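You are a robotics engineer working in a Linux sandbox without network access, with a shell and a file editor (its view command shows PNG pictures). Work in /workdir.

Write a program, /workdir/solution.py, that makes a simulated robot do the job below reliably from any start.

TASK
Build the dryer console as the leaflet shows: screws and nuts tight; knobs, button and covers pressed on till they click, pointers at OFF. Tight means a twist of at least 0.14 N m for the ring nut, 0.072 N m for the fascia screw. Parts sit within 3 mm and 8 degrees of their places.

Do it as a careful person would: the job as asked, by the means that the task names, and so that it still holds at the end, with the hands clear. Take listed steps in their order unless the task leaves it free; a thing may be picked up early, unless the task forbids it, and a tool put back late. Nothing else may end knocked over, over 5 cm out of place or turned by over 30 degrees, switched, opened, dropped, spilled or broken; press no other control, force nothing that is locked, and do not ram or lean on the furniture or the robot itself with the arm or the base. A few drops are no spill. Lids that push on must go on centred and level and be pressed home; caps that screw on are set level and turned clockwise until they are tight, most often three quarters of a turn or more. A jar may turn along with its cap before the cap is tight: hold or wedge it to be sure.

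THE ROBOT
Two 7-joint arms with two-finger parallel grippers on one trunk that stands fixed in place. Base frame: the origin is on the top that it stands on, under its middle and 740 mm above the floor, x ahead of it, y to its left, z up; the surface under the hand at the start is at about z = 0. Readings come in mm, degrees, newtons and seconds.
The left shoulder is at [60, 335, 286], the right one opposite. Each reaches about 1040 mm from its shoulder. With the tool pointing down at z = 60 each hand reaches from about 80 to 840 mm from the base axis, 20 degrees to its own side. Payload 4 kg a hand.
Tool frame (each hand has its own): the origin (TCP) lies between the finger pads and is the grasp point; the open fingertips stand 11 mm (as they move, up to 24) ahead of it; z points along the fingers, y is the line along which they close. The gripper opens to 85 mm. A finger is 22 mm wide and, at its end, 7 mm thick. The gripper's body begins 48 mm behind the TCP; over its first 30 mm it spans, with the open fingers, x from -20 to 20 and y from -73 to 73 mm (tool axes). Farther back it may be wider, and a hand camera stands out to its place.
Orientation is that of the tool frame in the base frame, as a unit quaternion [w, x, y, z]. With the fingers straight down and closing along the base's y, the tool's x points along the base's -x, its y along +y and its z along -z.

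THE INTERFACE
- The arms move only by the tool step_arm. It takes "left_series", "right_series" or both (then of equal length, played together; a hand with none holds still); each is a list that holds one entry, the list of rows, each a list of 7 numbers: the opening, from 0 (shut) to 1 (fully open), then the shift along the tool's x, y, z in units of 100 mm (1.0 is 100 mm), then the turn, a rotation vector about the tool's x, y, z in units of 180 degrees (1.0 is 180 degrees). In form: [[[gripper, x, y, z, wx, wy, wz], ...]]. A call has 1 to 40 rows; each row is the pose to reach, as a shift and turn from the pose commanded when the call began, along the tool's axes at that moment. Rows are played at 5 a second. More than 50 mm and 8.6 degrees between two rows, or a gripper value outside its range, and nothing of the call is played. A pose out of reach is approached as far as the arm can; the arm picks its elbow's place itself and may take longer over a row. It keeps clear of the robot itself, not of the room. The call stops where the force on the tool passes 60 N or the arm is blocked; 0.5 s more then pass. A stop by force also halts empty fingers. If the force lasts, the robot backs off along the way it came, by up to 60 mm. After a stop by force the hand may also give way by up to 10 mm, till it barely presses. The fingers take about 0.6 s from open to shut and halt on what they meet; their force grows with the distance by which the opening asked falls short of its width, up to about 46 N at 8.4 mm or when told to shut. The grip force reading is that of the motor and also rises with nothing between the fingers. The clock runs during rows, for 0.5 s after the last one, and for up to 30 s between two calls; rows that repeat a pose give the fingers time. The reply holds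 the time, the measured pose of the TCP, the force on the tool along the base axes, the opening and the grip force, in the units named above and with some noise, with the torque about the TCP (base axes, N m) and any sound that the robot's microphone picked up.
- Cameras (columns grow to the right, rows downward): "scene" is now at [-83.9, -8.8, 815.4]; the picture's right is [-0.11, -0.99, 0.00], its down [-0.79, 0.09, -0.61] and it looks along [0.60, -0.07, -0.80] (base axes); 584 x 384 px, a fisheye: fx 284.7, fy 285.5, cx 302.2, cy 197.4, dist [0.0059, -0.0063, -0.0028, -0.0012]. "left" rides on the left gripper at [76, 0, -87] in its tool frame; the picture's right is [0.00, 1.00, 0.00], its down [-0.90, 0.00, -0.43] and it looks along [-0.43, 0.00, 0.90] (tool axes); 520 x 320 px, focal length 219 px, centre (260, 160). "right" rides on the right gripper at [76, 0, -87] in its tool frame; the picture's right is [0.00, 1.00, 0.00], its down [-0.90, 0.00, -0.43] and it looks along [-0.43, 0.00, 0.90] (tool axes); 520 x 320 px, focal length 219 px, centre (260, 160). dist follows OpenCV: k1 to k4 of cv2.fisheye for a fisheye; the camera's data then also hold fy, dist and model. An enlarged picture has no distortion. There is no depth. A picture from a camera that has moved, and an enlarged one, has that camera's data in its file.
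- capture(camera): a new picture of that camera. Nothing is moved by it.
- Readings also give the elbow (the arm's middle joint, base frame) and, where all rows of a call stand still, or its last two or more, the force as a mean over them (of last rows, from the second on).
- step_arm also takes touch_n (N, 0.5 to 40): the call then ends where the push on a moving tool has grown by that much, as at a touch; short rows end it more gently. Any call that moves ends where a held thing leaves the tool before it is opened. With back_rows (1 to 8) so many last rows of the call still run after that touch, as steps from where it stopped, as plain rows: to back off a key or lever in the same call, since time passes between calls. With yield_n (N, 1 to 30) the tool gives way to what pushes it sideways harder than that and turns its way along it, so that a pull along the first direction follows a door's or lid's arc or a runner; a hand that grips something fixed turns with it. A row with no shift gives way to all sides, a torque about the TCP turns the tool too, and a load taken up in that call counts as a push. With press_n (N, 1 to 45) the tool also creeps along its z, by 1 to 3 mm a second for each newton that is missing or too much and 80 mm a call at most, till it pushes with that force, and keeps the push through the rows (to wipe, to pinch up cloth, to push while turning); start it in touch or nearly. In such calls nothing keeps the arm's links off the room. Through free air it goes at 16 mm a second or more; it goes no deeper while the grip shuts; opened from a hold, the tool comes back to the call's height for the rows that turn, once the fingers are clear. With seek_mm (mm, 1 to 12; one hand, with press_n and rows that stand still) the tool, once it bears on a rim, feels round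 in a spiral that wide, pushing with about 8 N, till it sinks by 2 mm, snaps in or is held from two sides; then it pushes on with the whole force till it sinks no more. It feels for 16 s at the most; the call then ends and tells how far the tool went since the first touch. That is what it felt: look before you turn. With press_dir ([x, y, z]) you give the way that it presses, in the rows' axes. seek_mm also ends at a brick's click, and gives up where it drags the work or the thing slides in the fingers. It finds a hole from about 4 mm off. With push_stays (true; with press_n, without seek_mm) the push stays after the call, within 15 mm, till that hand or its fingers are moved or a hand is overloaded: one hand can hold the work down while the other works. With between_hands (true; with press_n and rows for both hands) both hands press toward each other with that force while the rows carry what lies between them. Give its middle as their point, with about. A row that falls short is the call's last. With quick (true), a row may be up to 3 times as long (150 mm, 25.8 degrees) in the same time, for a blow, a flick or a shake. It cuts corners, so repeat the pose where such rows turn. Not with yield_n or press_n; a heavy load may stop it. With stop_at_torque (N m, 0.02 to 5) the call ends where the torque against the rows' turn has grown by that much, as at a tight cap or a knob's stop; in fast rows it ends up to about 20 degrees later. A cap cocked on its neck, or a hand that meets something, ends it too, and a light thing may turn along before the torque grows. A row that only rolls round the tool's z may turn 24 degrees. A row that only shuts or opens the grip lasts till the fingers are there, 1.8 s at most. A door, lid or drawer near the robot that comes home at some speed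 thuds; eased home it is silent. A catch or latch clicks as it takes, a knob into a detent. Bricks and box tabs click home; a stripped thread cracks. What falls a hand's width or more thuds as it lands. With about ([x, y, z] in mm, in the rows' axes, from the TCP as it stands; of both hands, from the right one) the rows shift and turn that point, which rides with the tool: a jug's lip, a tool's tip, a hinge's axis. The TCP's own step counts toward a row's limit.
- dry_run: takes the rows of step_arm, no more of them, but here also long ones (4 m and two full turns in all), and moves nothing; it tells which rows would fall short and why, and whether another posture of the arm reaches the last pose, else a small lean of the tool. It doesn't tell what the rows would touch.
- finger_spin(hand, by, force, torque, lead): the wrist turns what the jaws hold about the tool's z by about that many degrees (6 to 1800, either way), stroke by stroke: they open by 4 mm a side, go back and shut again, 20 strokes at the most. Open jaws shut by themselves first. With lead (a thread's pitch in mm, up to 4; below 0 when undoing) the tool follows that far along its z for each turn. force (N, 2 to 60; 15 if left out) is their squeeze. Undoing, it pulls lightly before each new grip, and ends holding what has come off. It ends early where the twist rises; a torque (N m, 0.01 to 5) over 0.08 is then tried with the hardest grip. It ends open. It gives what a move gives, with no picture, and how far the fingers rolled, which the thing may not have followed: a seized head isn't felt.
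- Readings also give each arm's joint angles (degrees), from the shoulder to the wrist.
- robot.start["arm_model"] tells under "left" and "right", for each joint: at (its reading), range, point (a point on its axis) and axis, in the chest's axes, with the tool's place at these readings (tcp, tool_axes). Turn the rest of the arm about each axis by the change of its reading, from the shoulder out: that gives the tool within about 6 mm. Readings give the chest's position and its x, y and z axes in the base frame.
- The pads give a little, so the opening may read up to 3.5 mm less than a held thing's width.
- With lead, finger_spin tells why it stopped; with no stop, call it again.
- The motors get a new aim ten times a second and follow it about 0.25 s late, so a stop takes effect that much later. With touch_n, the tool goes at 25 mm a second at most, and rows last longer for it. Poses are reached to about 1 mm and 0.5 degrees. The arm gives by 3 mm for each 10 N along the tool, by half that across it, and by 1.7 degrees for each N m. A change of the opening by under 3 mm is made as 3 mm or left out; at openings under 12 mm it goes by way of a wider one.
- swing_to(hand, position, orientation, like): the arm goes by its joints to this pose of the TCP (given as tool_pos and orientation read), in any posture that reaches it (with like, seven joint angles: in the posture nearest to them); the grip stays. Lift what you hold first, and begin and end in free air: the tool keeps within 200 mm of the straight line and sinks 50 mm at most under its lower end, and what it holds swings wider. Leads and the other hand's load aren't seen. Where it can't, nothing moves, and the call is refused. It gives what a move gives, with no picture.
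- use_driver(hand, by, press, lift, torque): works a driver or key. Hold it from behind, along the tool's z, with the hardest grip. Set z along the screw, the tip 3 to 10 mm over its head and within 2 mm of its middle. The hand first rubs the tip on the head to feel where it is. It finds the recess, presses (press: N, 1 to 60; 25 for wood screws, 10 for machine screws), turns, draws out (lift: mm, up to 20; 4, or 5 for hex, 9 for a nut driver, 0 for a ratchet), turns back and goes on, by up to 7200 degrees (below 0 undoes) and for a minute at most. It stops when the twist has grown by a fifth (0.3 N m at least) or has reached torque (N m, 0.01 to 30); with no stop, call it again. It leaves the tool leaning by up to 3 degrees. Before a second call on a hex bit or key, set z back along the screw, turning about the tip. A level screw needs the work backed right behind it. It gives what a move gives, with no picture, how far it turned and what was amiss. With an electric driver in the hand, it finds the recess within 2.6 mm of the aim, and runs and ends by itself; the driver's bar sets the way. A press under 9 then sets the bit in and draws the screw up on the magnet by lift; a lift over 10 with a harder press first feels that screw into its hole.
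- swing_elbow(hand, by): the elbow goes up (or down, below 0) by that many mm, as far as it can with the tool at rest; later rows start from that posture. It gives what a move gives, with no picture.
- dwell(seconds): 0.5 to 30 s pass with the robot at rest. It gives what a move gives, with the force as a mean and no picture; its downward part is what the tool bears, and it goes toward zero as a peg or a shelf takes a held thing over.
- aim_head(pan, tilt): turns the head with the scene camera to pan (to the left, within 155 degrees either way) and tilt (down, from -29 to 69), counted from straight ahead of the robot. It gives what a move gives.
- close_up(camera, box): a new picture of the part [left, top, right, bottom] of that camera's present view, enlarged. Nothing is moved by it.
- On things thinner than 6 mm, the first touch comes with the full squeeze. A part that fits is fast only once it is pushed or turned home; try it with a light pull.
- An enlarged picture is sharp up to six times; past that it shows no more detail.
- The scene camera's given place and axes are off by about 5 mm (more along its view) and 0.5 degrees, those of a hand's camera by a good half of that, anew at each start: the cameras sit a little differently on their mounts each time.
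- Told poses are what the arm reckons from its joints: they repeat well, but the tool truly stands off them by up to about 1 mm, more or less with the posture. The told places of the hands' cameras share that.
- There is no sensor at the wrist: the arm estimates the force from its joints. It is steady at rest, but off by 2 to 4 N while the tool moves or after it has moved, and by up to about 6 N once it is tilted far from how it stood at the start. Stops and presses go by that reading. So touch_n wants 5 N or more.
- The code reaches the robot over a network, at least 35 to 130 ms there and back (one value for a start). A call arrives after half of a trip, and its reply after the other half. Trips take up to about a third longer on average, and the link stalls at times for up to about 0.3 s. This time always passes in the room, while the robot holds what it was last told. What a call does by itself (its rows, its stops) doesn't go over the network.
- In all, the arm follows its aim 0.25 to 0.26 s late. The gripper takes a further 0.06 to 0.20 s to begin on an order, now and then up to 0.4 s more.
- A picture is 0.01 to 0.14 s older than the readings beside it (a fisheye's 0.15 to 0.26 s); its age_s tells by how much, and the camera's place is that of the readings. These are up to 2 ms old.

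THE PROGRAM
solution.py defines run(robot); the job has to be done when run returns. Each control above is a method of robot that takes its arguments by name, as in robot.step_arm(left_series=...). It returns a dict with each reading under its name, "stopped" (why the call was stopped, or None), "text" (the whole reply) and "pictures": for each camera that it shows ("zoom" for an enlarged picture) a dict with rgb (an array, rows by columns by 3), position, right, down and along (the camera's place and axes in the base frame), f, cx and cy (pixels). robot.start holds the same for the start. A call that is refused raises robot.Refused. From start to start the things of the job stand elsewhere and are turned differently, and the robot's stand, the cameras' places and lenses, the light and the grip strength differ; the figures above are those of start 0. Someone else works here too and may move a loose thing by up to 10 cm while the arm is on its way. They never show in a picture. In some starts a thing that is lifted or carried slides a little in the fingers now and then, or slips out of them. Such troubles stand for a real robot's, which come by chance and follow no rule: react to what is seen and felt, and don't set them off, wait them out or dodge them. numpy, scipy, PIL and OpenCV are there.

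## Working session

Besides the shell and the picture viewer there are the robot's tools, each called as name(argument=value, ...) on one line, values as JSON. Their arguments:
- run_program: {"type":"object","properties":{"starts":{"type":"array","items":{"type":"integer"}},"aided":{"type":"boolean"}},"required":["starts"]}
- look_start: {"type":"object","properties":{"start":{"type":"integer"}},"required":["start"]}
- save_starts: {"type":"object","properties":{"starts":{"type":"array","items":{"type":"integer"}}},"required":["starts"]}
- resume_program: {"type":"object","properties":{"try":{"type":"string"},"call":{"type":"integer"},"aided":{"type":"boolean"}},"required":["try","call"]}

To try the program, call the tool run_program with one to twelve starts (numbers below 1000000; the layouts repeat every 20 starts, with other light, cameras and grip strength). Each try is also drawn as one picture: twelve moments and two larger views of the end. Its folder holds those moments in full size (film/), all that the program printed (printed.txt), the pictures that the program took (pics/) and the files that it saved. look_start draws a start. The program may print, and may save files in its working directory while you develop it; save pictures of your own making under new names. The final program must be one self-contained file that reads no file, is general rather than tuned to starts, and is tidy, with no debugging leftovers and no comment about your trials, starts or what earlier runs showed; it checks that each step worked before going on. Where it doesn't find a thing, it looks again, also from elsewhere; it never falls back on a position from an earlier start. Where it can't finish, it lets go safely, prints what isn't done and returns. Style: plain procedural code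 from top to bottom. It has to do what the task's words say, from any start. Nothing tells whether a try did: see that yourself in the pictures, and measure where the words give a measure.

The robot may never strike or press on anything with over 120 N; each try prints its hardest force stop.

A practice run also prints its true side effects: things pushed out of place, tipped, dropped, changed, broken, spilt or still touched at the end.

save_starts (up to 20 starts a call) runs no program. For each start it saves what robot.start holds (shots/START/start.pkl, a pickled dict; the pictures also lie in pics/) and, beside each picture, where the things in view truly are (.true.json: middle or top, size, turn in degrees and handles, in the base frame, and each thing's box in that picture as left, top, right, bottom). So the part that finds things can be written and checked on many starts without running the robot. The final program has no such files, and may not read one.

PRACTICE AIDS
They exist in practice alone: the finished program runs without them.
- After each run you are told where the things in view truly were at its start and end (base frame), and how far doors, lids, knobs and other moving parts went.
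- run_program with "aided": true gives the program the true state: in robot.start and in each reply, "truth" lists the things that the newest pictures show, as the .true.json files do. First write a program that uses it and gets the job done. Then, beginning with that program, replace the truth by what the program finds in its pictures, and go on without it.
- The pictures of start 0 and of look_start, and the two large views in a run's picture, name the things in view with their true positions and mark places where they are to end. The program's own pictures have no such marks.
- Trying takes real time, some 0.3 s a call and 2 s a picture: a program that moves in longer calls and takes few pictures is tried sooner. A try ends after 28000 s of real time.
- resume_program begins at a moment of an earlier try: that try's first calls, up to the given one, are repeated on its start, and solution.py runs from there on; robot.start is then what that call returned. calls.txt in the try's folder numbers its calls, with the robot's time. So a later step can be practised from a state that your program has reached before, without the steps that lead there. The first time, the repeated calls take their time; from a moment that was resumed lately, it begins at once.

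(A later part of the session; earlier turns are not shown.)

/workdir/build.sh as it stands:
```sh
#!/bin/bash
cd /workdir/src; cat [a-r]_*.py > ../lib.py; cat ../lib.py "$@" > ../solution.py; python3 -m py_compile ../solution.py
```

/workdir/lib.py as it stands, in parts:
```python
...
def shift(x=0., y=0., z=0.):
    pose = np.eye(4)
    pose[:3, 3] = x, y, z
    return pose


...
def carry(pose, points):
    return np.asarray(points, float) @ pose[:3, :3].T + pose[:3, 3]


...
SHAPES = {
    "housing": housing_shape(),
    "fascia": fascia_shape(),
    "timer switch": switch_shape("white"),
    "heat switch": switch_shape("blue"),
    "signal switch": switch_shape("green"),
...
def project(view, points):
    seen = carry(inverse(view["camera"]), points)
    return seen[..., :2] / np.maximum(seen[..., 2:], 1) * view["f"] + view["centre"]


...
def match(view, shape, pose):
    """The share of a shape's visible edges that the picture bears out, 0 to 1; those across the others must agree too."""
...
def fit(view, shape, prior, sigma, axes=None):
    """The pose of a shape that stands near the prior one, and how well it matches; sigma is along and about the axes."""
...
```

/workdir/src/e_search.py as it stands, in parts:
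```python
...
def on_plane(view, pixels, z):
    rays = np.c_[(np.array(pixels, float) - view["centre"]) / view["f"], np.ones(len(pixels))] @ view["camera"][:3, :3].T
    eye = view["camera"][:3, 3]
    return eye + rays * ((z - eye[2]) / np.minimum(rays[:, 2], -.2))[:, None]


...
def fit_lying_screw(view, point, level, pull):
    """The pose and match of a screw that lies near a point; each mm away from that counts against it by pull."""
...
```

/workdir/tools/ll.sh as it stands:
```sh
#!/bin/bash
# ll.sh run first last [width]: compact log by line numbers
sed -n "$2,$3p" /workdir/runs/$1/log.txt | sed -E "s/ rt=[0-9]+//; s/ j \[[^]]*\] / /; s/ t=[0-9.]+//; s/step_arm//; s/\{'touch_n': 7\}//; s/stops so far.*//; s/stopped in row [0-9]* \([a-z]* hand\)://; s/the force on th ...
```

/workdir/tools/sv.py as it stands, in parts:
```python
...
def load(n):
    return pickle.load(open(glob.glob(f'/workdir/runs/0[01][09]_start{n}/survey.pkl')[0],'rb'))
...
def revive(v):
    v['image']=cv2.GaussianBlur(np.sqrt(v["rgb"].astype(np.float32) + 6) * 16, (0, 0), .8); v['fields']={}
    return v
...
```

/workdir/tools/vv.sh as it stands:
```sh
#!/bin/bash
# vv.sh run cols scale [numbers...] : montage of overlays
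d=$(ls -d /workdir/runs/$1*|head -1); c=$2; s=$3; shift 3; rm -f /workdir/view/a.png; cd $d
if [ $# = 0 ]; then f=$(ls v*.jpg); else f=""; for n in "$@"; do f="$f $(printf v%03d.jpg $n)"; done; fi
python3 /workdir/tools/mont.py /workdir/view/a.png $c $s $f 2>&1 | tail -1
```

```bash
cd /workdir; tools/ll.sh 043_start12 103 190 150
```

```text
== recover screw
104 travel<travel r 16 [469.2, -399.7, 241.0] F [-2.1, 0.5, 1.3] w 23.7 0.1 
 fit v015 screw q=0.20 [496.1 -4.3 32.6 -0.2 -0.1 99.7] 
 fit v016 post q=0.25 [386.3 134.3 4. -0. 0. -0. ] W
 speck v016 [387. 129. 4.] q=0.70 [392.7 138. 5.7 39.6 -68.5 50.6]
 fit v017 post q=0.08 [331. 488.3 4. -0. 0. -0. ] W
 speck v017 [319. 480. 4.] q=0.15 [304. 479.4 1.7 107.9 -5.7 138. ]
 fit v018 post q=0.04 [332.9 487.7 4. -0. -0. 0. ] W
 speck v018 [348. 480. 4.] q=0.08 [353.7 478.9 1.7 11.9 -75.3 15.3]
 fit v019 post q=0.23 [388.2 132.9 4. -0. 0. -0. ] W
 speck v019 [392. 137. 4.] q=0.73 [392. 136.4 5.7 39.6 -68.5 50.6]
 fit v020 post q=0.26 [361.6 152.3 4. -0. 0. 0. ] W
 speck v020 [361. 158. 4.] q=0.25 [365.8 152.8 1.7 -47.3 -65.2 -60.6]
 fit v021 post q=0.17 [297. 270.4 4. 0. -0. -0. ] W
 speck v021 [305. 273. 4.] q=0.20 [314.9 280.5 1.7 4. -75.9 5.1]
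 fit v022 post q=0.34 [524.3 131.5 4. 0. -0. -0. ] W
 speck v022 [515. 143. 4.] q=0.36 [533.9 134.3 5.7 -23.8 -73.3 -30.5]
 fit v023 post q=0.11 [225.6 472.6 4. -0. 0. 0. ] W
 speck v023 [233. 480. 4.] q=0.14 [230.9 482.8 1.7 70.1 -51. 89.8]
 fit v024 post q=0.20 [259.7 262.1 4. 0. 0. 0. ] W
 speck v024 [252. 255. 4.] q=0.20 [261.3 260.5 1.7 0. -76. 0. ]
 fit v025 post q=0.07 [331.4 487.9 4. -0. -0. -0. ] W
 speck v025 [338. 480. 4.] q=0.07 [351.2 478.6 1.7 11.9 -75.3 15.3]
 fit v026 post q=0.05 [293.9 484.8 4. -0. -0. 0. ] W
 speck v026 [300. 480. 4.] q=0.17 [313.8 480.4 1.7 11.9 -75.3 15.3]
 fit v027 post q=0.05 [207.4 -71.2 4. -0. -0. 0. ] W
 speck v027 [208. -70. 4.] q=-0.10 [216.7 -75.9 1.7 0. -76. 0. ]
 fit v028 post q=0.20 [468.9 1.7 41.1 0. -0. 0. ] W
 speck v028 [482. -8. 41.] q=0.13 [466.3 -7.6 39.7 62.7 -56.4 80.2]
 SURVEY p06 [('timer swi', 655, -592, 0.66), ('heat swit', 584, -600, 0.65), ('signal sw', 727, -585, 0.69), ('buzzer', 718, -499, 0.71), ('time disp'
 TRUTH [([388.0, 131.0, 7.0], 6.0, 77)]
 plan right w 10.8 lean 0 hand [393. 137. 29. 240. 0. -0.] target [146. 0. 40. 0. -76. 0.] 0.1s
126 travel<travel l 11 [469.8, 538.2, 240.7] F [-0.9, -1.9, 0.1] w 85.1 0.0 
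127 travel<approach r 15 [391.9, 137.1, 74.5] F [-1.9, -1.7, 0.1] w 10.2 0.1 
 speck v029 [388. 129. 8.] q=0.70 [392.6 136.9 5.7 35.6 -70. 45.6]
 plan right w 16.8 lean 0 hand [393. 138. 29. 234. 0. -0.] target [146. 0. 40. 0. -76. 0.] 0.1s
129 take r 1 [393.4, 137.8, 47.7] F [-2.2, -1.2, -0.3] w 16.3 0.1 
130 feel_down<take r 1 [393.0, 137.8, 28.1] F [-0.6, -0.4, 3.4] w 16.3 0.3 STOP touch
131 take r 1 [393.0, 137.8, 28.0] F [0.0, -0.2, 2.1] w 3.8 39.1 
132 travel<line_up r 9 [510.7, -74.1, 86.5] F [0.0, -0.3, 1.8] w 3.8 39.4 
 fit v030 screw q=0.00 [510.7 -75.4 64.3 64.5 -55. 83.3] 
 fit v030 screw q=0.00 [510.6 -74.9 65. 64.6 -55.1 83.3] W
 fit v030 screw q=0.02 [509.2 -66.3 56.1 69.1 -58.8 80.8] W
 fit v030 housing q=0.00 [ 534.7 -218.6 -1.1 -0. 0. 99.8] 
 fit v030 housing q=0.00 [ 534.8 -218.6 -1.1 -0. -0. 99.8] W
 fit v031 screw q=0.00 [510.6 -75.8 64.4 64.5 -55.1 83.3] 
 fit v031 screw q=0.00 [510.5 -74.9 60.3 65.3 -55.7 82.9] W
 fit v031 screw q=0.00 [509. -65.7 55.6 71.2 -60.7 79.5] W
 fit v031 housing q=0.00 [ 535.3 -218.5 -1. -0.1 -0.1 99.7] 
 fit v031 housing q=0.00 [ 535.3 -218.5 -1. -0.1 -0.1 99.7] W
 SURVEY p07 [('timer swi', 655, -592, 0.66), ('heat swit', 584, -600, 0.65), ('signal sw', 727, -585, 0.69), ('buzzer', 718, -499, 0.71), ('time disp'
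141 travel<line_up r 16 [509.7, -74.6, 85.5] F [-1.3, -0.1, 1.0] w 3.8 40.0 
 fit v032 screw q=0.00 [509.9 -76.1 63.4 64.3 -54.8 83.4] 
 fit v032 screw q=0.00 [509.8 -75.6 64. 64.5 -54.9 83.3] W
 fit v032 screw q=0.07 [508.9 -69.9 53.5 72.6 -61.8 78.6] W
 fit v032 housing q=0.00 [ 535.4 -218.5 -1.2 -0. -0. 99.8] 
 fit v032 housing q=0.00 [ 535.4 -218.5 -1.2 -0. -0. 99.8] W
 fit v033 screw q=0.00 [510. -76.4 63.5 64.1 -54.7 83.4] 
 fit v033 screw q=0.00 [509.9 -75.7 59.6 65.1 -55.5 82.9] W
 fit v033 screw q=0.07 [509. -70.4 52.2 82. -69.8 72.2] W
 fit v033 housing q=0.00 [ 535.3 -218.5 -1.2 -0.1 -0.1 99.7] 
 fit v033 housing q=0.00 [ 535.3 -218.5 -1.2 -0.1 -0.2 99.7] W
 SURVEY p08 [('timer swi', 655, -592, 0.66), ('heat swit', 584, -600, 0.65), ('signal sw', 727, -585, 0.69), ('buzzer', 718, -499, 0.71), ('time disp'
150 travel<line_up r 16 [510.7, -73.7, 86.0] F [-1.9, 0.9, 1.9] w 3.8 39.6 
 fit v034 screw q=0.00 [511.1 -75.5 63.7 64.4 -54.6 83.7] 
 fit v034 screw q=0.00 [511. -75. 64.4 64.6 -54.8 83.6] W
 fit v034 screw q=0.12 [510.1 -69.7 53.7 75.6 -64. 77.2] W
 fit v034 housing q=0.00 [ 535.2 -218.6 -1. -0. -0. 99.7] 
 fit v034 housing q=0.00 [ 535.2 -218.6 -1. -0. -0.1 99.7] W
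 fit v035 screw q=0.00 [511. -75.8 64. 64.4 -54.6 83.7] 
 fit v035 screw q=0.00 [510.8 -75.1 65. 64.7 -54.9 83.5] W
 fit v035 screw q=0.00 [510.1 -70.6 64.6 64.7 -54.9 83.5] W
 fit v035 housing q=0.00 [ 535.1 -218.5 -1.1 -0.1 -0.1 99.7] 
 fit v035 housing q=0.00 [ 535.1 -218.5 -1.1 -0.1 -0.1 99.7] W
 SURVEY p09 [('timer swi', 655, -592, 0.66), ('heat swit', 584, -600, 0.65), ('signal sw', 727, -585, 0.69), ('buzzer', 718, -499, 0.71), ('time disp'
159 put_back r 1 [469.9, -75.2, 310.0] F [-2.0, 0.7, -0.5] w 3.8 39.4 
160 travel<put_back r 11 [394.5, 138.4, 150.2] F [-0.8, -0.1, -0.3] w 3.8 39.7 
161 feel_down<put_back r 4 [393.7, 138.0, 27.8] F [-1.5, -0.9, 0.9] w 3.8 39.7 STOP touch
162 release<put_back r 3 [394.3, 138.1, 27.9] F [-0.1, -0.6, -0.7] w 12.2 0.1 
163 release<put_back r 2 [394.3, 138.0, 71.7] F [0.2, -0.2, 1.2] w 12.2 0.0 
!! MISHAP it can't be lined up
 plan right w 16.8 lean 0 hand [393. 138. 29. 234. 0. -0.] target [146. 0. 40. 0. -76. 0.] 0.1s
165 travel<approach r 1 [393.7, 137.4, 74.2] F [-1.6, -0.2, 1.5] w 16.6 0.1 
```

```bash
cd /workdir; tools/vv.sh 043_start12 2 1 29 30 31 33; cat src/d_vision.py | sed -n 1,150p
```

```text
# ---------------------------------------------------------------- pictures

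def camera_pose(picture):
    u, _, v = np.linalg.svd(np.c_[picture["right"], picture["down"], picture["along"]])
    pose = shift(*picture["position"])
    pose[:3, :3] = u @ v
    return pose


def make_view(picture, hand):
    """A picture with the measured pose of its camera; covers lists what stands in the way."""
    pose = camera_pose(picture) @ inverse(MOUNT[hand]["told"])
    return dict(rgb=picture["rgb"], f=picture["f"], centre=np.array([picture["cx"], picture["cy"]]), tool=pose,
                camera=pose @ MOUNT[hand]["true"], covers=[(pose, solid(gripper_blocks(opening(hand))))],
                image=cv2.GaussianBlur(np.sqrt(picture["rgb"].astype(np.float32) + 6) * 16, (0, 0), .8), fields={})


def snap(robot, hand, target, zoom):
    """A picture from a hand's camera, enlarged round a point in the room."""
    point = carry(inverse(tool(hand) @ MOUNT[hand]["true"]), target)
    size, half = MOUNT[hand]["size"], MOUNT[hand]["size"] / 2 / zoom
    middle = np.clip(point[:2] / max(point[2], 1) * MOUNT[hand]["f"] + size / 2, half, size - half)
    reply = robot.close_up(camera=hand, box=np.r_[middle - half, middle + half].round().tolist())
    return make_view(reply["pictures"]["zoom"], hand)


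def panorama(robot, hand):
    """The camera's whole view at twice its size: four enlarged quarters, each given the whole view's exposure."""
    whole = robot.capture(camera=hand)["pictures"][hand]["rgb"].astype(np.float32)
    w, h = (MOUNT[hand]["size"] / 2).astype(int).tolist()
    rgb, tiles = np.zeros((4 * h, 4 * w, 3), np.uint8), []
    for x, y in ((0, 0), (w, 0), (0, h), (w, h)):
        tiles.append(robot.close_up(camera=hand, box=[x, y, x + w, y + h])["pictures"]["zoom"])
        small, quarter = cv2.resize(tiles[-1]["rgb"], (w, h), interpolation=cv2.INTER_AREA), whole[y:y + h, x:x + w]
        unclipped = np.maximum(small, quarter).max(2) <= max(240, np.percentile(np.maximum(small, quarter), 30))
        gain = np.median((quarter[unclipped] + 1) / (small[unclipped] + 1.), axis=0)
        rgb[2 * y:2 * y + 2 * h, 2 * x:2 * x + 2 * w] = np.clip(tiles[-1]["rgb"] * gain, 0, 255)
    return make_view(dict(tiles[0], rgb=rgb), hand)


def project(view, points):
    seen = carry(inverse(view["camera"]), points)
    return seen[..., :2] / np.maximum(seen[..., 2:], 1) * view["f"] + view["centre"]


def sample(image, pixels, kind=cv2.INTER_LINEAR):
    return cv2.remap(image, (pixels - .5).astype(np.float32), None, kind)


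def scale_at(view, pose):
    """Pixels for each mm."""
    return view["f"] / max(carry(inverse(view["camera"]), pose[:3, 3])[2], 60)


def hidden(points, eye, shape, inset=.4):
    ray = eye - points
    ray[abs(ray) < 1e-9] = 1e-9
    result = np.zeros(len(points), bool)
    for block in shape["blocks"]:
        a, b = (np.array(block[0::2]) + inset - points) / ray, (np.array(block[1::2]) - inset - points) / ray
        result |= np.maximum(np.minimum(a, b).max(1), 0) < np.minimum(np.maximum(a, b).min(1), 1)
    for x, y, r, z0, z1 in shape["drums"]:
        span = np.sort(np.clip((np.array([z0 + inset, z1 - inset]) - points[:, 2:]) / ray[:, 2:], 0, 1))
        offset = points[:, :2] - [x, y]
        nearest = np.clip(-(offset * ray[:, :2]).sum(1) / (ray[:, :2] ** 2).sum(1), span[:, 0], span[:, 1])
        result |= (span[:, 1] > span[:, 0]) & (np.linalg.norm(offset + nearest[:, None] * ray[:, :2], axis=1) < r - inset)
    return result


def in_sight(view, points, border=5):
    pixels = project(view, points)
    result = (pixels > border).all(1) & (pixels < np.array(view["rgb"].shape[1::-1]) - border).all(1)
    for pose, shape in view["covers"]:
        back = inverse(pose @ shape["rest"])
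        result &= ~hidden(carry(back, points), carry(back, view["camera"][:3, 3]), shape, -.3)
    return result


def outline(shape, eye):
    """The edges of a shape that face an eye, with the flanks of its drums."""
    edges = [shape["edges"]]
    for x, y, r, z0, z1 in shape["drums"]:
        spread = np.arccos(min(r / np.hypot(eye[0] - x, eye[1] - y), 1.))
        for a in np.arctan2(eye[1] - y, eye[0] - x) + np.array([-spread, spread]):
            foot = np.array([x + r * np.cos(a), y + r * np.sin(a), 0])
            edges.append(line(foot + [0, 0, z0], foot + [0, 0, z1], min(2., r / 3), .6))
    edges = np.vstack(edges)
    return edges[~hidden(edges[:, :3], eye, shape)]


def visible_edges(view, shape, pose):
    """Points of the shape that the view shows, with their pixels and the edges' normals there."""
    edges = outline(shape, carry(inverse(pose @ shape["rest"]), view["camera"][:3, 3]))
    edges = np.c_[carry(shape["rest"], edges[:, :3]), edges[:, 3:] @ shape["rest"][:3, :3].T]
    edges = edges[in_sight(view, carry(pose, edges[:, :3]))]
    pixels = project(view, carry(pose, edges[:, :3]))
    along = project(view, carry(pose, edges[:, :3] + .1 * edges[:, 3:])) - pixels
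    normals = along[:, ::-1] * [-1, 1] / (np.linalg.norm(along, axis=1, keepdims=True) + 1e-12)
    new = view["is_new"](pixels, normals) if "is_new" in view else slice(None)
    return edges[new, :3], pixels[new], normals[new]


def apart_from(view, known, reach):
    """The view in which edges don't count that run within so many pixels of those of known things."""
    def marks(pixels, normals):
        return np.c_[pixels / reach, 1.5 * doubled(normals)]

    tree = cKDTree(np.vstack([marks(*visible_edges(view | dict(covers=[]), shape, pose)[1:]) for pose, shape in known]))
    return view | dict(covers=view["covers"][:1] + known, is_new=lambda *edges: tree.query(marks(*edges), distance_upper_bound=1)[0] > 1)


def doubled(normals):
    return np.stack([normals[..., 0] ** 2 - normals[..., 1] ** 2, 2 * normals[..., 0] * normals[..., 1]], -1)


def edge_field(image):
    """Thin edges, each pixel a vector of up to unit length at twice the angle of the edge's normal."""
    gx, gy = (cv2.Sobel(image, cv2.CV_32F, *order, scale=1 / 8) for order in ((1, 0), (0, 1)))
    field = np.dstack([(gx * gx - gy * gy).sum(2), 2 * (gx * gy).sum(2)])
    power = np.linalg.norm(field, axis=2) + 1e-6
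    angle = np.arctan2(field[..., 1], field[..., 0]) / 2
    grid, normal = np.dstack(np.indices(power.shape)[::-1]) + .5, np.dstack([np.cos(angle), np.sin(angle)])
    crest = (power >= sample(power, grid + normal)) & (power > sample(power, grid - normal))
    return field * (crest * np.clip((np.sqrt(power) - 1.5) / 4, 0, 1) / power)[..., None].astype(np.float32)


def spread(field, blur):
    return cv2.GaussianBlur(field, (0, 0), blur) * np.float32(2.5 * blur)


def field_of(view, blur):
    fields = view["fields"]
    if 0 not in fields:
        fields[0] = edge_field(view["image"])
    if blur not in fields:
        fields[blur] = spread(fields[0], blur)
    return fields[blur]


# ---------------------------------------------------------------- fitting shapes to pictures

def match(view, shape, pose):
    """The share of a shape's visible edges that the picture bears out, 0 to 1; those across the others must agree too."""
    _, pixels, normals = visible_edges(view, shape, pose)
    if len(pixels) < 15:
        return 0.
    blur = float(np.clip(np.round(.4 * scale_at(view, pose), 1), 1., 2.))
    directions = doubled(normals)
    agreement = np.clip((sample(field_of(view, blur), pixels[None])[0] * directions).sum(1), 0, 1)
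    alike = directions[::4] @ directions.T
```

View /workdir/view/a.png

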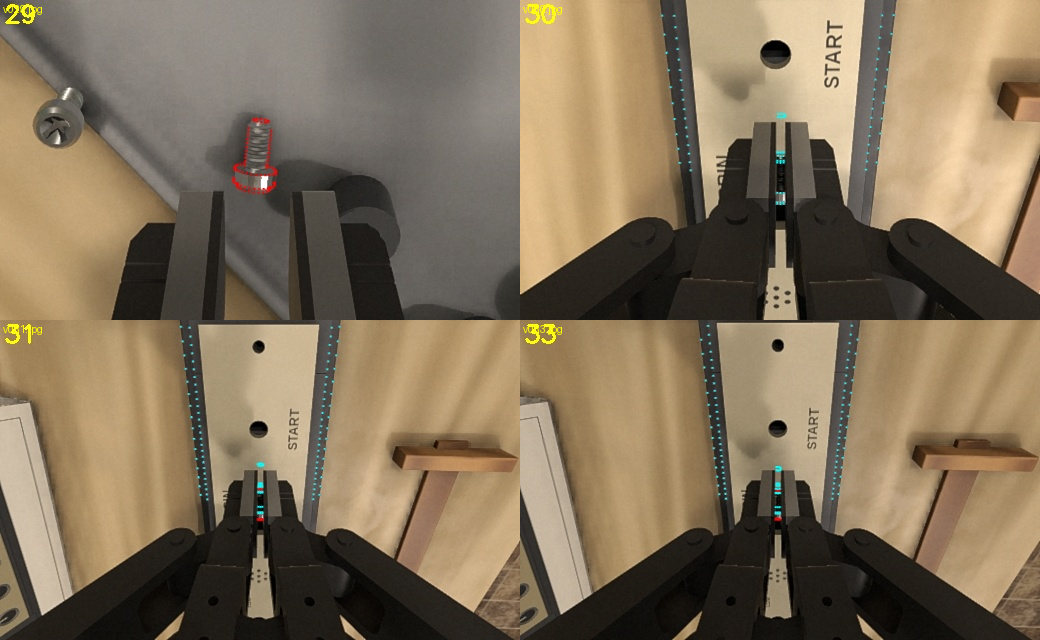

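```bash
cd /workdir; for x in 2:257 4:389 15:333 15:442; do s=${x%:*}; n=${x#*:}; echo "### $s"; head -$n runs/043_start$s/log.txt | grep "plan \|housing q" | tail -14 | cut -c1-130 | awk 'NR<=3'; done; tools/ll.sh 043_start3 440 492 170 | grep -v "speck\|post q"
```

```text
### 2
   fit v043 housing q=0.00 [ 457.  -242.5    0.     0.1   -0.1  -96.6] d [-0.  -0.4  0.1  0.2 -0.   0. ] W
   plan right w 20.7 lean 0 hand [ 440. -376.   63.  270.   -0.    0.] target [ 82.   0.  40.   0. -76.   0.] 0.2s
   fit v044 housing q=0.00 [ 456.9 -242.5    0.2    0.1   -0.1  -96.6] d [-0.  -0.6  0.2  0.1 -0.   0. ] 
### 4
   fit v069 housing q=0.00 [ 470.8 -248.2   -0.5   -0.1   -0.    80.3] d [ 0.  -0.9 -0.5 -0.1  0.  -0.1] 
   fit v069 housing q=0.00 [ 470.8 -248.2   -0.4   -0.1   -0.    80.3] d [ 0.  -0.9 -0.5 -0.1  0.  -0.1] W
   fit v070 housing q=0.00 [ 471.  -248.2   -0.    -0.1   -0.1   80.3] d [ 0.  -0.9 -0.1 -0.1  0.  -0. ] 
### 15
   plan right w 20.7 lean 0 hand [293. 113.  25. 282.   0.   0.] target [146.   0.  40.   0. -76.   0.] 0.1s
   plan right w 20.7 lean 0 hand [295. 112.  25. 288.   0.   0.] target [146.   0.  40.   0. -76.   0.] 0.1s
   fit v072 housing q=0.00 [ 473.5 -172.3   -0.3   -0.1   -0.1   86.8] d [ 0.   0.4 -0.4 -0.1  0.   0. ] 
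### 15
   plan right w 20.7 lean 0 hand [292. 116.  25. 288.   0.   0.] target [146.   0.  40.   0. -76.   0.] 0.1s
   plan right w 20.7 lean 0 hand [295. 112.  25. 288.   0.   0.] target [146.   0.  40.   0. -76.   0.] 0.1s
   fit v103 housing q=0.00 [ 473.5 -172.3   -0.5   -0.1   -0.1   86.8] d [-0.   0.4 -0.6 -0.1  0.   0.1] 
 SURVEY p12 [('end cover', 749, -680, 0.47), ('fascia sc', 499, -410, 0.48), ('heat swit', 512, -700, 0.57), ('ring nut', 681, 69, 0.67), ('ring nut', 616, 62, 0.7), ('co
 TRUTH [([255.0, -51.0, 4.0], -64.0, 76)]
 plan left w 20.7 lean -8 hand [250. -38. 26. 294. -7. -3.] target [212. 0. 28. 0. 0. 50.] 0.0s
341 travel<approach l 20 [248.5, -31.8, 70.6] F [0.5, 0.5, -1.3] w 20.8 0.1 
 plan left w 20.7 lean -8 hand [250. -38. 26. 294. -7. -3.] target [212. 0. 28. 0. 0. 50.] 0.0s
343 take l 1 [249.6, -35.0, 44.8] F [0.0, 0.6, -1.3] w 20.8 0.0 
344 feel_down<take l 1 [250.2, -36.9, 25.3] F [-1.3, 1.9, 1.4] w 20.8 0.3 STOP touch
345 take l 1 [249.9, -37.9, 25.8] F [-0.1, 0.2, 2.4] w 9.3 46.7 
346 travel<travel r 6 [469.3, -662.9, 240.6] F [-0.6, -0.5, -1.6] w 85.1 0.1 
347 travel<travel l 21 [581.6, -184.1, 137.6] F [-1.0, 1.8, -1.5] w 9.3 46.5 left hand out of reach, approached as far as the arm can:row 16 (row 16: joint 4 at its end (
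348 travel<travel l 10 [583.3, -184.3, 137.7] F [-0.1, 0.0, -1.0] w 9.3 46.5 left hand out of reach, approached as far as the arm can:row 2 (row 2: joint 4 at its end (1 
349 stand_up<travel l 4 [581.6, -182.9, 158.1] F [-0.6, 0.4, -0.7] w 9.3 46.6 left hand out of reach, approached as far as the arm can:row 1 (row 1: joint 4 at its end (1
350 swing<stand_up swing_to l [581.1, -183.0, 233.7] F [-1.4, 1.4, 0.1] w 9.3 46.4 
351 swing<stand_up swing_to l [581.5, -182.9, 310.3] F [-0.3, 0.2, -0.4] w 9.0 46.8 
352 travel<travel l 8 [604.8, -193.1, 287.5] F [-0.6, 1.2, -0.3] w 9.0 46.4 left hand out of reach, approached as far as the arm can:row 2 (row 2: joint 4 at its end (1 i
353 put_back l 1 [604.8, -192.8, 287.5] F [-0.8, 1.2, -0.3] w 9.0 46.6 
354 travel<put_back l 19 [604.0, -191.3, 297.9] F [-1.9, 1.4, -0.7] w 9.0 46.7 left hand out of reach, approached as far as the arm can:row 1 (row 1: joint 4 at its end (
355 travel<put_back l 19 [300.4, -60.0, 311.2] F [1.3, 0.3, -0.4] w 9.0 46.7 
356 travel<put_back l 7 [249.3, -37.6, 150.5] F [0.7, 1.5, 0.4] w 9.0 46.9 
357 feel_down<put_back l 4 [250.0, -37.4, 25.5] F [0.2, 0.3, -0.4] w 9.3 47.0 STOP touch
358 release<put_back l 3 [249.9, -38.1, 25.8] F [0.8, 1.7, -1.0] w 17.9 0.0 
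359 release<put_back l 2 [249.1, -38.0, 70.8] F [-0.3, 1.4, -1.0] w 17.9 0.0 
!! MISHAP the left hand didn't get there
 plan left w 20.7 lean -8 hand [250. -38. 26. 294. -7. -3.] target [212. 0. 28. 0. 0. 50.] 0.0s
361 travel<approach l 2 [247.0, -31.4, 69.3] F [0.0, 2.7, -0.5] w 20.8 0.1 
 plan left w 20.7 lean -14 hand [249. -42. 26. -60. -12. -7.] target [212. 0. 28. 0. 0. 50.] 0.0s
363 take l 2 [246.6, -38.2, 44.9] F [0.3, 0.8, 0.1] w 20.8 0.1 
364 feel_down<take l 1 [247.7, -40.3, 26.1] F [-0.5, 1.8, 2.3] w 20.8 0.1 STOP touch
365 take l 1 [248.5, -41.5, 26.4] F [1.2, 2.0, 0.8] w 9.0 47.1 
366 travel<travel l 23 [575.9, -183.6, 198.4] F [0.6, 0.9, -0.5] w 9.0 46.8 left hand out of reach, approached as far as the arm can:row 19 (row 19: joint 4 at its end (1
367 travel<travel l 10 [577.8, -183.4, 197.2] F [-1.9, 1.3, -1.2] w 9.0 47.0 left hand out of reach, approached as far as the arm can:row 2 (row 2: joint 4 at its end (1 
368 stand_up<travel l 3 [576.7, -183.1, 206.2] F [-0.3, 2.0, -0.5] w 9.0 46.6 left hand out of reach, approached as far as the arm can:row 1 (row 1: joint 4 at its end (1
369 swing<stand_up swing_to l [576.5, -183.6, 258.1] F [0.7, 1.0, 0.1] w 9.0 46.7 
370 swing<stand_up swing_to l [576.5, -183.1, 310.0] F [-0.2, 1.0, -1.6] w 9.0 46.3 
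371 travel<travel l 8 [599.0, -192.5, 289.6] F [-3.0, 0.5, -0.8] w 9.0 46.7 left hand out of reach, approached as far as the arm can:row 2 (row 2: joint 4 at its end (1 i
372 put_back l 1 [599.1, -192.4, 289.6] F [-2.7, 0.5, -0.7] w 9.0 47.2 
373 travel<put_back l 18 [360.9, -89.2, 229.2] F [-0.5, 0.8, -0.7] w 9.0 46.8 
374 travel<put_back l 10 [247.3, -41.9, 149.3] F [-0.4, 1.0, 0.4] w 9.0 46.9 
375 feel_down<put_back l 4 [248.0, -42.0, 26.2] F [-2.0, -0.3, 1.7] w 9.0 47.0 STOP touch
376 release<put_back l 3 [248.0, -41.9, 26.2] F [-1.7, 0.0, 0.4] w 16.6 0.0 
377 release<put_back l 2 [247.6, -41.9, 71.5] F [1.4, 0.9, -0.5] w 16.6 0.0 
!! MISHAP the left hand didn't get there
 plan right w 26.5 lean -12 hand [254. -45. 26. 270. -12. 0.] target [146. 0. 40. 0. -76. 0.] 0.6s
```

```bash
cd /workdir; tools/ll.sh 043_start5 331 455 150 | grep -v "post q\|speck.*q=0.[0-3]\|speck.*q=-" | head -50; echo; tools/ll.sh 043_start3 280 310 150 | grep -v "post q\|speck.*q=0.[0-3]\|speck.*q=-"
```

```text
== recover screw
 fit v079 screw q=0.18 [544.4 6.1 32.2 -0.1 0. 85.8] 
 speck v083 [342. 119. 4.] q=0.64 [354. 121.6 1.7 11.9 -75.3 15.3]
 speck v085 [512. 185. 4.] q=0.49 [505.6 200.6 5.7 84.7 -37.7 108.4]
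 speck v086 [350. 114. 4.] q=0.60 [354.1 120.9 1.7 8. -75.7 10.2]
 speck v088 [513. 194. 4.] q=0.51 [505.7 200.9 5.7 84.7 -37.7 108.4]
 SURVEY p10 [('timer swi', 566, -615, 0.62), ('heat swit', 494, -613, 0.61), ('signal sw', 638, -617, 0.65), ('buzzer', 640, -532, 0.9), ('time disp',
 TRUTH []
 plan left w 20.7 lean -8 hand [335. 117. 26. 12. 2. -8.] target [212. 0. 28. 0. 0. 20.] 0.0s
289 travel<approach l 19 [356.1, 128.4, 149.2] F [0.9, -1.4, 0.8] w 20.8 0.0 
290 travel<approach l 5 [328.9, 115.2, 70.8] F [1.1, -1.5, 0.5] w 20.8 0.0 
 speck v093 [346. 119. 4.] q=0.74 [ 343.8 118.5 1.7 -104.8 -11. -134.1]
 plan left w 20.7 lean -8 hand [362. 122. 26. 192. -2. 8.] target [212. 0. 28. 0. 0. 20.] 0.0s
292 travel<approach l 20 [360.6, 122.3, 115.1] F [1.0, -0.4, -1.5] w 20.8 0.0 
293 travel<approach l 7 [368.0, 124.3, 70.1] F [1.6, -1.2, -2.4] w 20.8 0.1 
 speck v094 [352. 120. 4.] q=0.80 [352.3 120.3 1.7 8. -75.7 10.2]
 plan left w 20.7 lean -8 hand [334. 116. 26. 12. 2. -8.] target [212. 0. 28. 0. 0. 20.] 0.0s
295 travel<approach l 20 [336.8, 116.5, 114.7] F [2.3, -0.3, -0.5] w 20.8 0.1 
296 travel<approach l 7 [327.4, 115.8, 70.8] F [2.3, -0.3, -0.1] w 20.8 0.1 
 speck v095 [344. 119. 4.] q=0.77 [ 343.8 118.5 1.7 -104.8 -11. -134.1]
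 plan left w 20.7 lean -8 hand [362. 122. 26. 192. -2. 8.] target [212. 0. 28. 0. 0. 20.] 0.0s
298 travel<approach l 20 [358.5, 121.3, 114.6] F [0.6, -2.0, 0.1] w 20.8 0.0 
299 travel<approach l 7 [368.9, 124.4, 70.7] F [-0.6, -0.5, -1.5] w 20.8 0.0 
 speck v096 [352. 120. 4.] q=0.78 [352.6 120. 1.7 8. -75.7 10.2]
 plan left w 20.7 lean -8 hand [334. 116. 26. 12. 2. -8.] target [212. 0. 28. 0. 0. 20.] 0.0s
!! MISHAP no grip on it is free
 speck v097 [515. 195. 4.] q=0.56 [526.3 199.3 5.7 19.9 -74.1 25.4]
 speck v098 [512. 186. 4.] q=0.52 [522.9 203.8 5.7 35.6 -70. 45.6]
 speck v101 [346. 119. 4.] q=0.57 [ 336.7 112.6 1.7 -91.6 -29.8 -117.3]
 SURVEY p11 [('timer swi', 566, -615, 0.62), ('heat swit', 494, -613, 0.61), ('signal sw', 638, -617, 0.65), ('buzzer', 640, -532, 0.9), ('time disp',
 TRUTH [([514.0, 192.0, 12.0], 145.0, 0)]
 speck v111 [ 568. -239. 4.] q=0.50 [ 568.1 -243.2 1.7 -62.7 -56.4 -80.2]
 speck v113 [341. 132. 4.] q=0.83 [347.6 118.6 1.7 -39.6 -68.5 -50.6]
 speck v114 [ 575. -187. 4.] q=0.46 [ 571. -198.6 1.7 -66.4 -53.8 -85. ]
 SURVEY p12 [('ring nut', 703, 147, 0.8), ('control k', 704, 89, 0.68), ('ring nut', 637, 146, 0.81), ('ring nut', 571, 145, 0.86), ('control k', 637,
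 TRUTH [([348.0, 119.0, 8.0], 145.0, 0), ([514.0, 192.0, 12.0], 145.0, 0)]
 plan left w 20.7 lean -8 hand [338. 135. 26. 300. -7. -4.] target [212. 0. 28. 0. 0. -20.] 0.0s
342 travel<approach l 19 [335.3, 140.4, 69.8] F [2.3, -0.4, -0.4] w 20.8 0.1 
 speck v123 [344. 126. 4.] q=0.64 [346.2 122.9 1.7 77.5 -44.7 99.2]
 plan left w 20.7 lean -8 hand [356. 106. 26. 120. 7. 4.] target [212. 0. 28. 0. 0. -20.] 0.0s
344 travel<approach l 21 [353.4, 110.1, 115.2] F [2.1, 0.2, -2.4] w 20.8 0.1 
345 travel<approach l 7 [358.1, 101.0, 70.4] F [0.3, 0.5, -0.6] w 20.8 0.1 
 speck v124 [350. 116. 4.] q=0.79 [349.7 115.9 1.7 -39.6 -68.5 -50.6]
 plan left w 20.7 lean -8 hand [340. 132. 26. 300. -7. -4.] target [212. 0. 28. 0. 0. -20.] 0.0s
347 travel<approach l 20 [342.4, 129.5, 115.3] F [1.5, -1.2, -0.3] w 20.8 0.2 
348 travel<approach l 7 [337.1, 137.1, 70.3] F [1.0, 0.8, 0.8] w 20.8 0.1 
 speck v125 [346. 123. 4.] q=0.68 [345.9 123.5 1.7 77.5 -44.7 99.2]
 plan left w 20.7 lean -8 hand [355. 107. 26. 120. 7. 4.] target [212. 0. 28. 0. 0. -20.] 0.0s
350 travel<approach l 20 [353.8, 110.3, 114.8] F [2.1, -2.7, -0.6] w 20.8 0.1 
351 travel<approach l 7 [358.3, 101.8, 70.1] F [1.1, -1.4, -0.3] w 20.8 0.0 

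231 swing<stand_up swing_to l [470.2, -64.0, 149.8] F [-1.0, 0.2, -1.0] w 16.6 0.1 
232 swing<stand_up swing_to l [469.9, -64.5, 150.0] F [0.4, 1.2, -0.6] w 16.6 0.1 
233 swing<stand_up swing_to l [470.2, -64.6, 150.3] F [-0.4, 1.8, -1.2] w 16.6 0.0 
234 swing<stand_up swing_to l [470.2, -64.2, 149.7] F [0.8, 0.0, 0.5] w 16.6 0.1 
235 travel<travel l 13 [468.2, 400.5, 240.3] F [-1.8, 0.7, -1.0] w 16.6 0.1 
236 travel<approach r 15 [464.2, -81.8, 109.2] F [-1.1, 0.3, 0.8] w 21.1 0.0 
 fit v059 housing q=0.96 [ 456.7 -294.2 -0.3 -0.1 -0.1 88. ] 
 fit v059 screw q=0.63 [464.2 -82.2 32.6 -0.1 -0.1 68. ] 
 fit v059 screw q=0.62 [463.8 -82.5 31.2 0.3 -0.8 68. ] W
 plan right w 20.7 lean 0 hand [464. -82. 64. 218. 0. 0.] target [212. 0. 28. 0. 0. -60.] 0.4s
238 take<toss r 1 [464.9, -82.1, 77.5] F [-0.2, -1.2, -0.1] w 21.1 0.1 
239 feel_down<take r 1 [464.0, -82.5, 63.4] F [-0.3, 0.0, 1.7] w 21.1 0.0 
240 take<toss r 1 [464.0, -82.6, 63.6] F [-0.3, -0.2, 1.6] w 9.0 46.6 
241 travel<toss r 9 [542.4, -42.9, 74.1] F [-3.3, -0.2, 13.0] w 9.0 46.6 
242 travel<toss r 1 [542.5, -43.1, 73.9] F [-7.0, 1.1, 31.6] w 9.0 46.7 
243 stand_up<travel r 6 [541.1, -46.1, 286.6] F [-0.9, -0.1, -3.6] w 9.0 47.0 
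244 swing<stand_up swing_to r [540.9, -45.9, 311.1] F [-1.3, -0.9, -7.0] w 7.0 46.4 
245 travel<toss r 6 [539.5, -45.3, 153.3] F [0.0, -0.7, 0.5] w 0.0 36.1 STOP the held thing left the tool; the commanded pose is now the measured one 
!! MISHAP it slipped from the fingers
== recover screw
 plan right w 20.7 lean 0 hand [464. -82. 64. 218. 0. 0.] target [212. 0. 28. 0. 0. -60.] 0.4s
246 travel<approach r 5 [464.2, -82.3, 109.7] F [-1.2, -0.4, 0.4] w 20.8 0.0 
 fit v060 housing q=0.00 [ 458.2 -294.3 0. -0. -0. 88. ] 
 fit v060 housing q=0.18 [ 462.2 -277. -0.1 -0. -0. 89.8] W
 fit v060 screw q=0.00 [464.2 -82.2 32.6 0. 0. 68. ] 
 fit v060 screw q=0.02 [459. -82.5 34.2 -0.4 -0.6 68. ] W
!! MISHAP it isn't where it was
== recover screw
 fit v061 screw q=0.03 [462.5 -82.6 32.7 -0.1 -0.1 88. ] 
```

```bash
cd /workdir; grep -n "def " src/e_search.py; awk '/^def fit_lying_screw/,/^$/' src/e_search.py; awk '/^def fit\(/,/^def fit_part/' src/d_vision.py; cat tools/sv.py | head -40; tools/vv.sh 043_start5 3 .7 83 85 93 94 113 124
```

```text
11:def coloured(rgb, colour, light=None):
18:def light_of(view):
22:def colour_share(view, shape, pose, light=None):
29:def on_plane(view, pixels, z):
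35:def from_above(view, z, cell):
54:def stamp(points, values, cell, radius):
62:def anywhere(_):
66:def candidates(view, shape, foot, count, where):
89:def middle_of(name, pose):
93:def tab_share(view, name, pose):
101:def pointer_angle(view, pose):
111:def fit_part(view, name, prior, sigma, axes=None, tab_hidden=False):
122:def search(view, name, foot, count, where=anywhere):
133:def search_leaflet(view):
147:def peaks(score, least, count, spacing):
156:def specks(view, z, cell, colour=None):
171:def resting(name, attitude):
176:def evidence(view, shape, pose, blur, offsets):
187:def fit_leaning(view, name, prior):
191:def fit_tumbled(view, name, point, levels):
211:def search_fallen_fascia(view):
222:def screw_outline(view, pose, z, cell, radius):
233:def fit_lying_screw(view, point, level, pull):
def fit_lying_screw(view, point, level, pull):
    """The pose and match of a screw that lies near a point; each mm away from that counts against it by pull."""
    cell, radius, z = .3, 45, level + 3.7
    x, y = np.meshgrid(*(middle + np.arange(-95, 96) * cell for middle in point[:2]))
    points = np.dstack([x, y, np.full_like(x, z)])
    blur = max(.7, .6 * cell * scale_at(view, shift(*point)))
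    logs = np.log(sample(cv2.GaussianBlur(view["rgb"].astype(np.float32), (0, 0), blur), project(view, points)) + 12)
    light, tint = logs.mean(2), cv2.GaussianBlur(logs[..., 0] - logs[..., 2], (0, 0), 1)

def fit(view, shape, prior, sigma, axes=None):
    """The pose of a shape that stands near the prior one, and how well it matches; sigma is along and about the axes."""
    axes = prior if axes is None else axes
    offset = inverse(axes) @ prior
    sights = [(view, shape | dict(rest=offset @ shape["rest"]))]
    blurs = (1., .6, .4) if max(sigma[:3]) < 3.5 else (2.5, 1.5, 1., .6, .4)
    pose = refine(sights, explore(sights, axes, sigma, 300 * len(blurs), blurs), axes, sigma)
    return pose @ offset, match(*sights[0], pose)


def match_of(result):
    return result[1]


def finger_sight(robot, hand, width, zoom):
    """A picture of the fingertips, and their outline in the frame of the camera as it is told."""
    width = set_grip(robot, hand, width, 2) if abs(width - opening(hand)) > 1 else opening(hand)
    view = snap(robot, hand, carry(tool(hand), [0, 0, tip_length(width) - 8]), zoom)
    view.update(camera=np.eye(4), covers=[])
    edges, back = finger_shape(width)["edges"], inverse(MOUNT[hand]["told"])
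    return view, make_shape([np.c_[carry(back, edges[:, :3]), edges[:, 3:] @ back[:3, :3].T]])


def fit_fingers(sights):
    """The error in a camera's mounting, and how well the fingers' outline then matches."""
    results = []
    for depth in (-7, 0, 7):
        error = explore(sights, shift(z=depth), [2.5, 2.5, 3.5, .01, .01, .01], 6000, (.5, .3, .2))
        error = refine(sights, error, np.eye(4), [2, 2, 4, .3, .3, .3], (.6, .5, .3, .2, .2), .1)
        results.append((error, min(match(view, shape, error) for view, shape in sights)))
    return max(results, key=match_of)


def mount_as_told(robot, hand):
    picture = robot.start["pictures"][hand]
    told = inverse(tool(hand)) @ camera_pose(picture)
    told[:3, :3] = (turn(y=-25.5) @ turn(z=90))[:3, :3]
    MOUNT[hand] = dict(told=told, true=told, f=picture["f"], size=np.array(picture["rgb"].shape[1::-1], float))


def calibrate(robot, hand):
    """Measures how the camera sits on its hand, from the outline of the hand's own fingers."""
    for attempt in range(4):
        error, quality = fit_fingers([finger_sight(robot, hand, 85, 2.6), finger_sight(robot, hand, 30, 5.)])
        if quality > .55:
            MOUNT[hand]["true"] = MOUNT[hand]["told"] @ inverse(error)
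            return
        move(robot, hand, shift(x=40) @ tool(hand) @ turn(z=20))
    raise Trouble(f"the {hand} camera doesn't show its fingers")


import sys,pickle,glob,json
sys.path.insert(0,'/workdir'); sys.path.insert(0,'/workdir/tools')
import numpy as np, cv2
from mont import mont
def load(n):
    return pickle.load(open(glob.glob(f'/workdir/runs/0[01][09]_start{n}/survey.pkl')[0],'rb'))
def truth(n):
    out=[]
    for f in glob.glob(f'/workdir/shots/{n}/pics/000_*.true.json'):
        for t in json.load(open(f))['things']:
            if not any(o['name']==t['name'] and np.linalg.norm(np.array(o['centre'])-t['centre'])<2 for o in out): out.append(t)
    return out
import lib
from lib import *
def revive(v):
    v['image']=cv2.GaussianBlur(np.sqrt(v["rgb"].astype(np.float32) + 6) * 16, (0, 0), .8); v['fields']={}
    return v
def draw(view,items,scale=1):
    im=cv2.resize(view['rgb'],None,fx=scale,fy=scale,interpolation=cv2.INTER_CUBIC).copy()
    for shape,pose,col in items:
        _,px,_=visible_edges(view,shape,pose)
        for p in px: cv2.circle(im,tuple(int(x) for x in ((p*scale-.5)*16).round()),10,col,-1,cv2.LINE_AA,4)
    return im
def crop(view,im,point,half,scale=1,out=None):
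    p=project(view,np.array(point,float))*scale
    c=cv2.getRectSubPix(im,(int(2*half*scale),int(2*half*scale)),(float(p[0]),float(p[1])))
    return c if out is None else cv2.resize(c,(out,out),interpolation=cv2.INTER_CUBIC)
```

View /workdir/view/a.png

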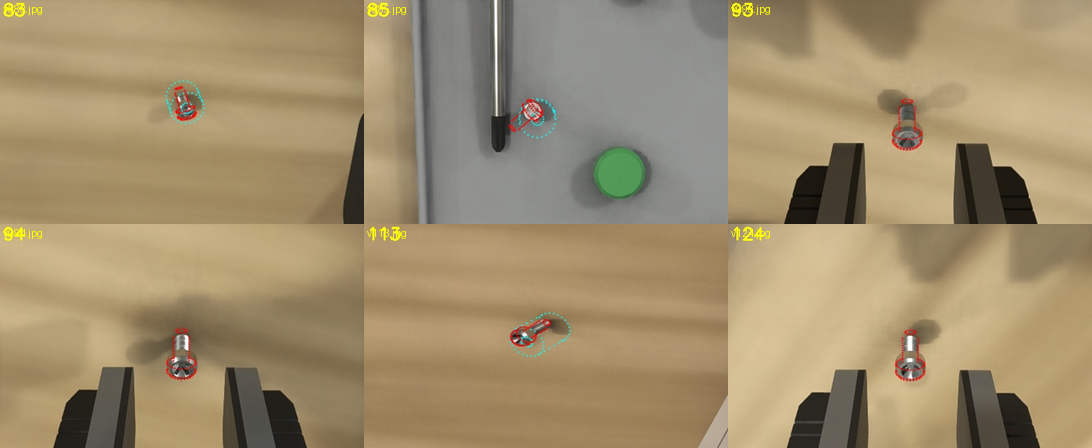

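```bash
cd /workdir; sed -n 240,263p src/e_search.py; ./build.sh; cat > tools/t10.py <<'E'
from sv import *
import re
def fit_standing(view, lying_pose, level):
    head = on_plane(view, project(view, carry(lying_pose, [[0, 0, 12.7]])), level + 12.7)[0]
    return fit(view, SHAPES["fascia screw"], shift(*head[:2], level), [1.5, 1.5, .3, 1, 1, .01])
for run in sys.argv[1:]:
    for l in open(f'/workdir/runs/{run}/log.txt'):
        m=re.match(r'\s+speck (v\d+).*q=([-\d.]+)',l)
        if m and float(m[2])>.47:
            v=revive(pickle.load(open(f'/workdir/runs/{run}/{m[1]}.pkl','rb')))
            p,q=fit_lying_screw(v,v['point'],v['level'],.015)
            p2,q2=fit_standing(v,p,v['level'])
            print(run[4:],m[1],'z%d'%v['camera'][2,3],p[:2,3].round(),'%.2f %.2f  st %.2f'%(q,match(v,SHAPES['fascia screw'],p),q2),p2[:2,3].round(), '*'*(q2>q-.05))
E
cd tools; python3 t10.py 043_start5 043_start12 043_start9 2>&1 | tail -50
```

```text
    light, tint = logs.mean(2), cv2.GaussianBlur(logs[..., 0] - logs[..., 2], (0, 0), 1)

    # Steel is speckled, or greyer than the ground.
    ground = np.median(tint[35:-35, 35:-35])
    speckle = np.clip((np.sqrt(abs(cv2.cornerMinEigenVal(light, 5))) - .015) / .04, 0, 1)
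    steel = np.clip((ground - tint - .04) / .08, speckle, 1) * (tint > min(-.15, ground - .2)) * (tint < max(.45, ground - .1))
    field, results = spread(edge_field(logs * 40), .8), []
    for yaw in range(0, 360, 6):
        distance = screw_outline(view, upright([*point[:2], level], yaw) @ shift(x=-4) @ LYING_SCREW, z, cell, radius)
        inside, outside, rim = distance < 0, (distance > .8) & (distance < 3.5), abs(distance) < .2
        normals = np.dstack(np.gradient(distance)[::-1])
        normals = doubled(normals / (np.linalg.norm(normals, axis=2, keepdims=True) + 1e-9)) * rim[..., None] / rim.sum()
        score = sum(cv2.matchTemplate(image.astype(np.float32), kernel.astype(np.float32), cv2.TM_CCORR)
                    for image, kernel in ((steel, inside / inside.sum() - outside / outside.sum()), (field, 1.5 * normals)))
        score -= pull * np.hypot(x - point[0], y - point[1])[radius:-radius, radius:-radius]
        corner = np.unravel_index(score.argmax(), score.shape)
        pose = upright([*points[corner[0] + radius, corner[1] + radius, :2], level], yaw) @ shift(x=-4) @ LYING_SCREW
        results.append((pose, score.max(), *(tuple((np.argwhere(region) + corner).T) for region in (distance < -.6, outside))))

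    # Unlike print and the corners of things, a screw lies by itself and has grey glints.
    pose, score, inside, outside = max(results, key=match_of)
    glints = tint[inside][light[inside] >= np.percentile(light[inside], 80)].mean()
    score += .6 * speckle[inside].mean() - steel[outside].mean() - 4 * max(0, glints - ground + (.08 if level > TRAY_Z else -.06))
    return pose, float(.42 * score)
start5 v124 z147 [350. 116.] 0.79 0.51  st 0.70 [347. 120.] 
start5 v125 z146 [346. 123.] 0.68 0.50  st 0.79 [348. 120.] *
start5 v126 z146 [350. 116.] 0.85 0.53  st 0.72 [347. 120.] 
start5 v127 z410 [526. 199.] 0.55 0.39  st 0.83 [513. 192.] *
start5 v128 z410 [507. 186.] 0.50 0.20  st 0.82 [513. 192.] *
start5 v130 z410 [350. 109.] 0.54 0.24  st 0.81 [347. 120.] *
start5 v141 z406 [347. 118.] 0.78 0.55  st 0.60 [346. 120.] 
start5 v143 z406 [ 566. -243.] 0.45 0.26  st 0.51 [ 570. -237.] *
start5 v145 z406 [347. 118.] 0.72 0.52  st 0.60 [346. 120.] 
start5 v165 z411 [521. 204.] 0.54 0.39  st 0.74 [513. 192.] *
start5 v166 z411 [507. 185.] 0.49 0.22  st 0.77 [513. 192.] *
start5 v169 z411 [341. 109.] 0.57 0.30  st 0.86 [347. 119.] *
start5 v177 z351 [352. 120.] 0.79 0.44  st 0.61 [347. 120.] 
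start5 v180 z351 [352. 120.] 0.78 0.45  st 0.61 [347. 120.] 
start5 v182 z351 [522. 189.] 0.48 0.17  st 0.72 [514. 192.] *
start5 v189 z155 [342. 119.] 0.70 0.48  st 0.84 [348. 119.] *
start5 v190 z154 [354. 120.] 0.73 0.40  st 0.73 [348. 119.] *
start5 v191 z155 [343. 118.] 0.72 0.44  st 0.81 [348. 120.] *
start5 v192 z155 [354. 121.] 0.71 0.40  st 0.70 [348. 120.] *
start12 v001 z403 [391. 137.] 0.65 0.30  st 0.37 [385. 127.] 
start12 v002 z403 [308. 150.] 0.81 0.35  st 0.37 [312. 136.] 
start12 v008 z138 [308. 149.] 0.82 0.63  st 0.50 [309. 129.] 
start12 v016 z402 [393. 138.] 0.68 0.33  st 0.30 [386. 130.] 
start12 v019 z402 [392. 136.] 0.69 0.33  st 0.32 [386. 127.] 
start12 v029 z163 [393. 137.] 0.70 0.44  st 0.46 [388. 131.] 
start12 v036 z164 [393. 137.] 0.74 0.46  st 0.47 [389. 131.] 
start12 v043 z411 [393. 138.] 0.58 0.44  st 0.27 [389. 120.] 
start12 v045 z411 [393. 139.] 0.57 0.40  st 0.22 [390. 117.] 
start12 v067 z402 [394. 138.] 0.63 0.26  st 0.30 [389. 129.] 
start12 v068 z402 [394. 138.] 0.67 0.30  st 0.36 [387. 127.] 
start12 v079 z342 [394. 138.] 0.65 0.36  st 0.28 [393. 128.] 
start12 v080 z342 [394. 138.] 0.73 0.39  st 0.25 [393. 129.] 
start12 v081 z342 [359. 163.] 0.55 0.48  st 0.65 [354. 164.] *
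start12 v092 z166 [393. 137.] 0.66 0.43  st 0.46 [389. 132.] 
start12 v099 z163 [394. 138.] 0.70 0.51  st 0.57 [390. 133.] 
start12 v106 z163 [393. 138.] 0.72 0.45  st 0.45 [389. 133.] 
start12 v113 z168 [392. 137.] 0.67 0.33  st 0.41 [390. 136.] 
start9 v001 z404 [261. -42.] 0.66 0.27  st 0.26 [261. -27.] 
start9 v002 z404 [341. -61.] 0.82 0.39  st 0.34 [338. -46.] 
start9 v008 z141 [342. -61.] 0.74 0.58  st 0.48 [333. -42.] 
start9 v016 z404 [261. -41.] 0.69 0.26  st 0.23 [260. -27.] 
start9 v018 z404 [358.  65.] 0.50 0.36  st 0.36 [356.  75.] 
start9 v019 z404 [261. -41.] 0.67 0.26  st 0.21 [260. -27.] 
start9 v058 z404 [261. -41.] 0.67 0.28  st 0.28 [261. -27.] 
start9 v060 z404 [262. -41.] 0.68 0.29  st 0.28 [261. -26.] 
start9 v074 z405 [300.  32.] 0.88 0.41  st 0.40 [307.  40.] 
start9 v096 z141 [300.  33.] 0.76 0.59  st 0.33 [308.  51.] 
start9 v107 z403 [456.  36.] 0.73 0.39  st 0.39 [467.  37.] 
start9 v108 z403 [456.  36.] 0.70 0.35  st 0.40 [467.  37.] 
start9 v127 z145 [455.  36.] 0.69 0.38  st 0.39 [476.  38.] 
```

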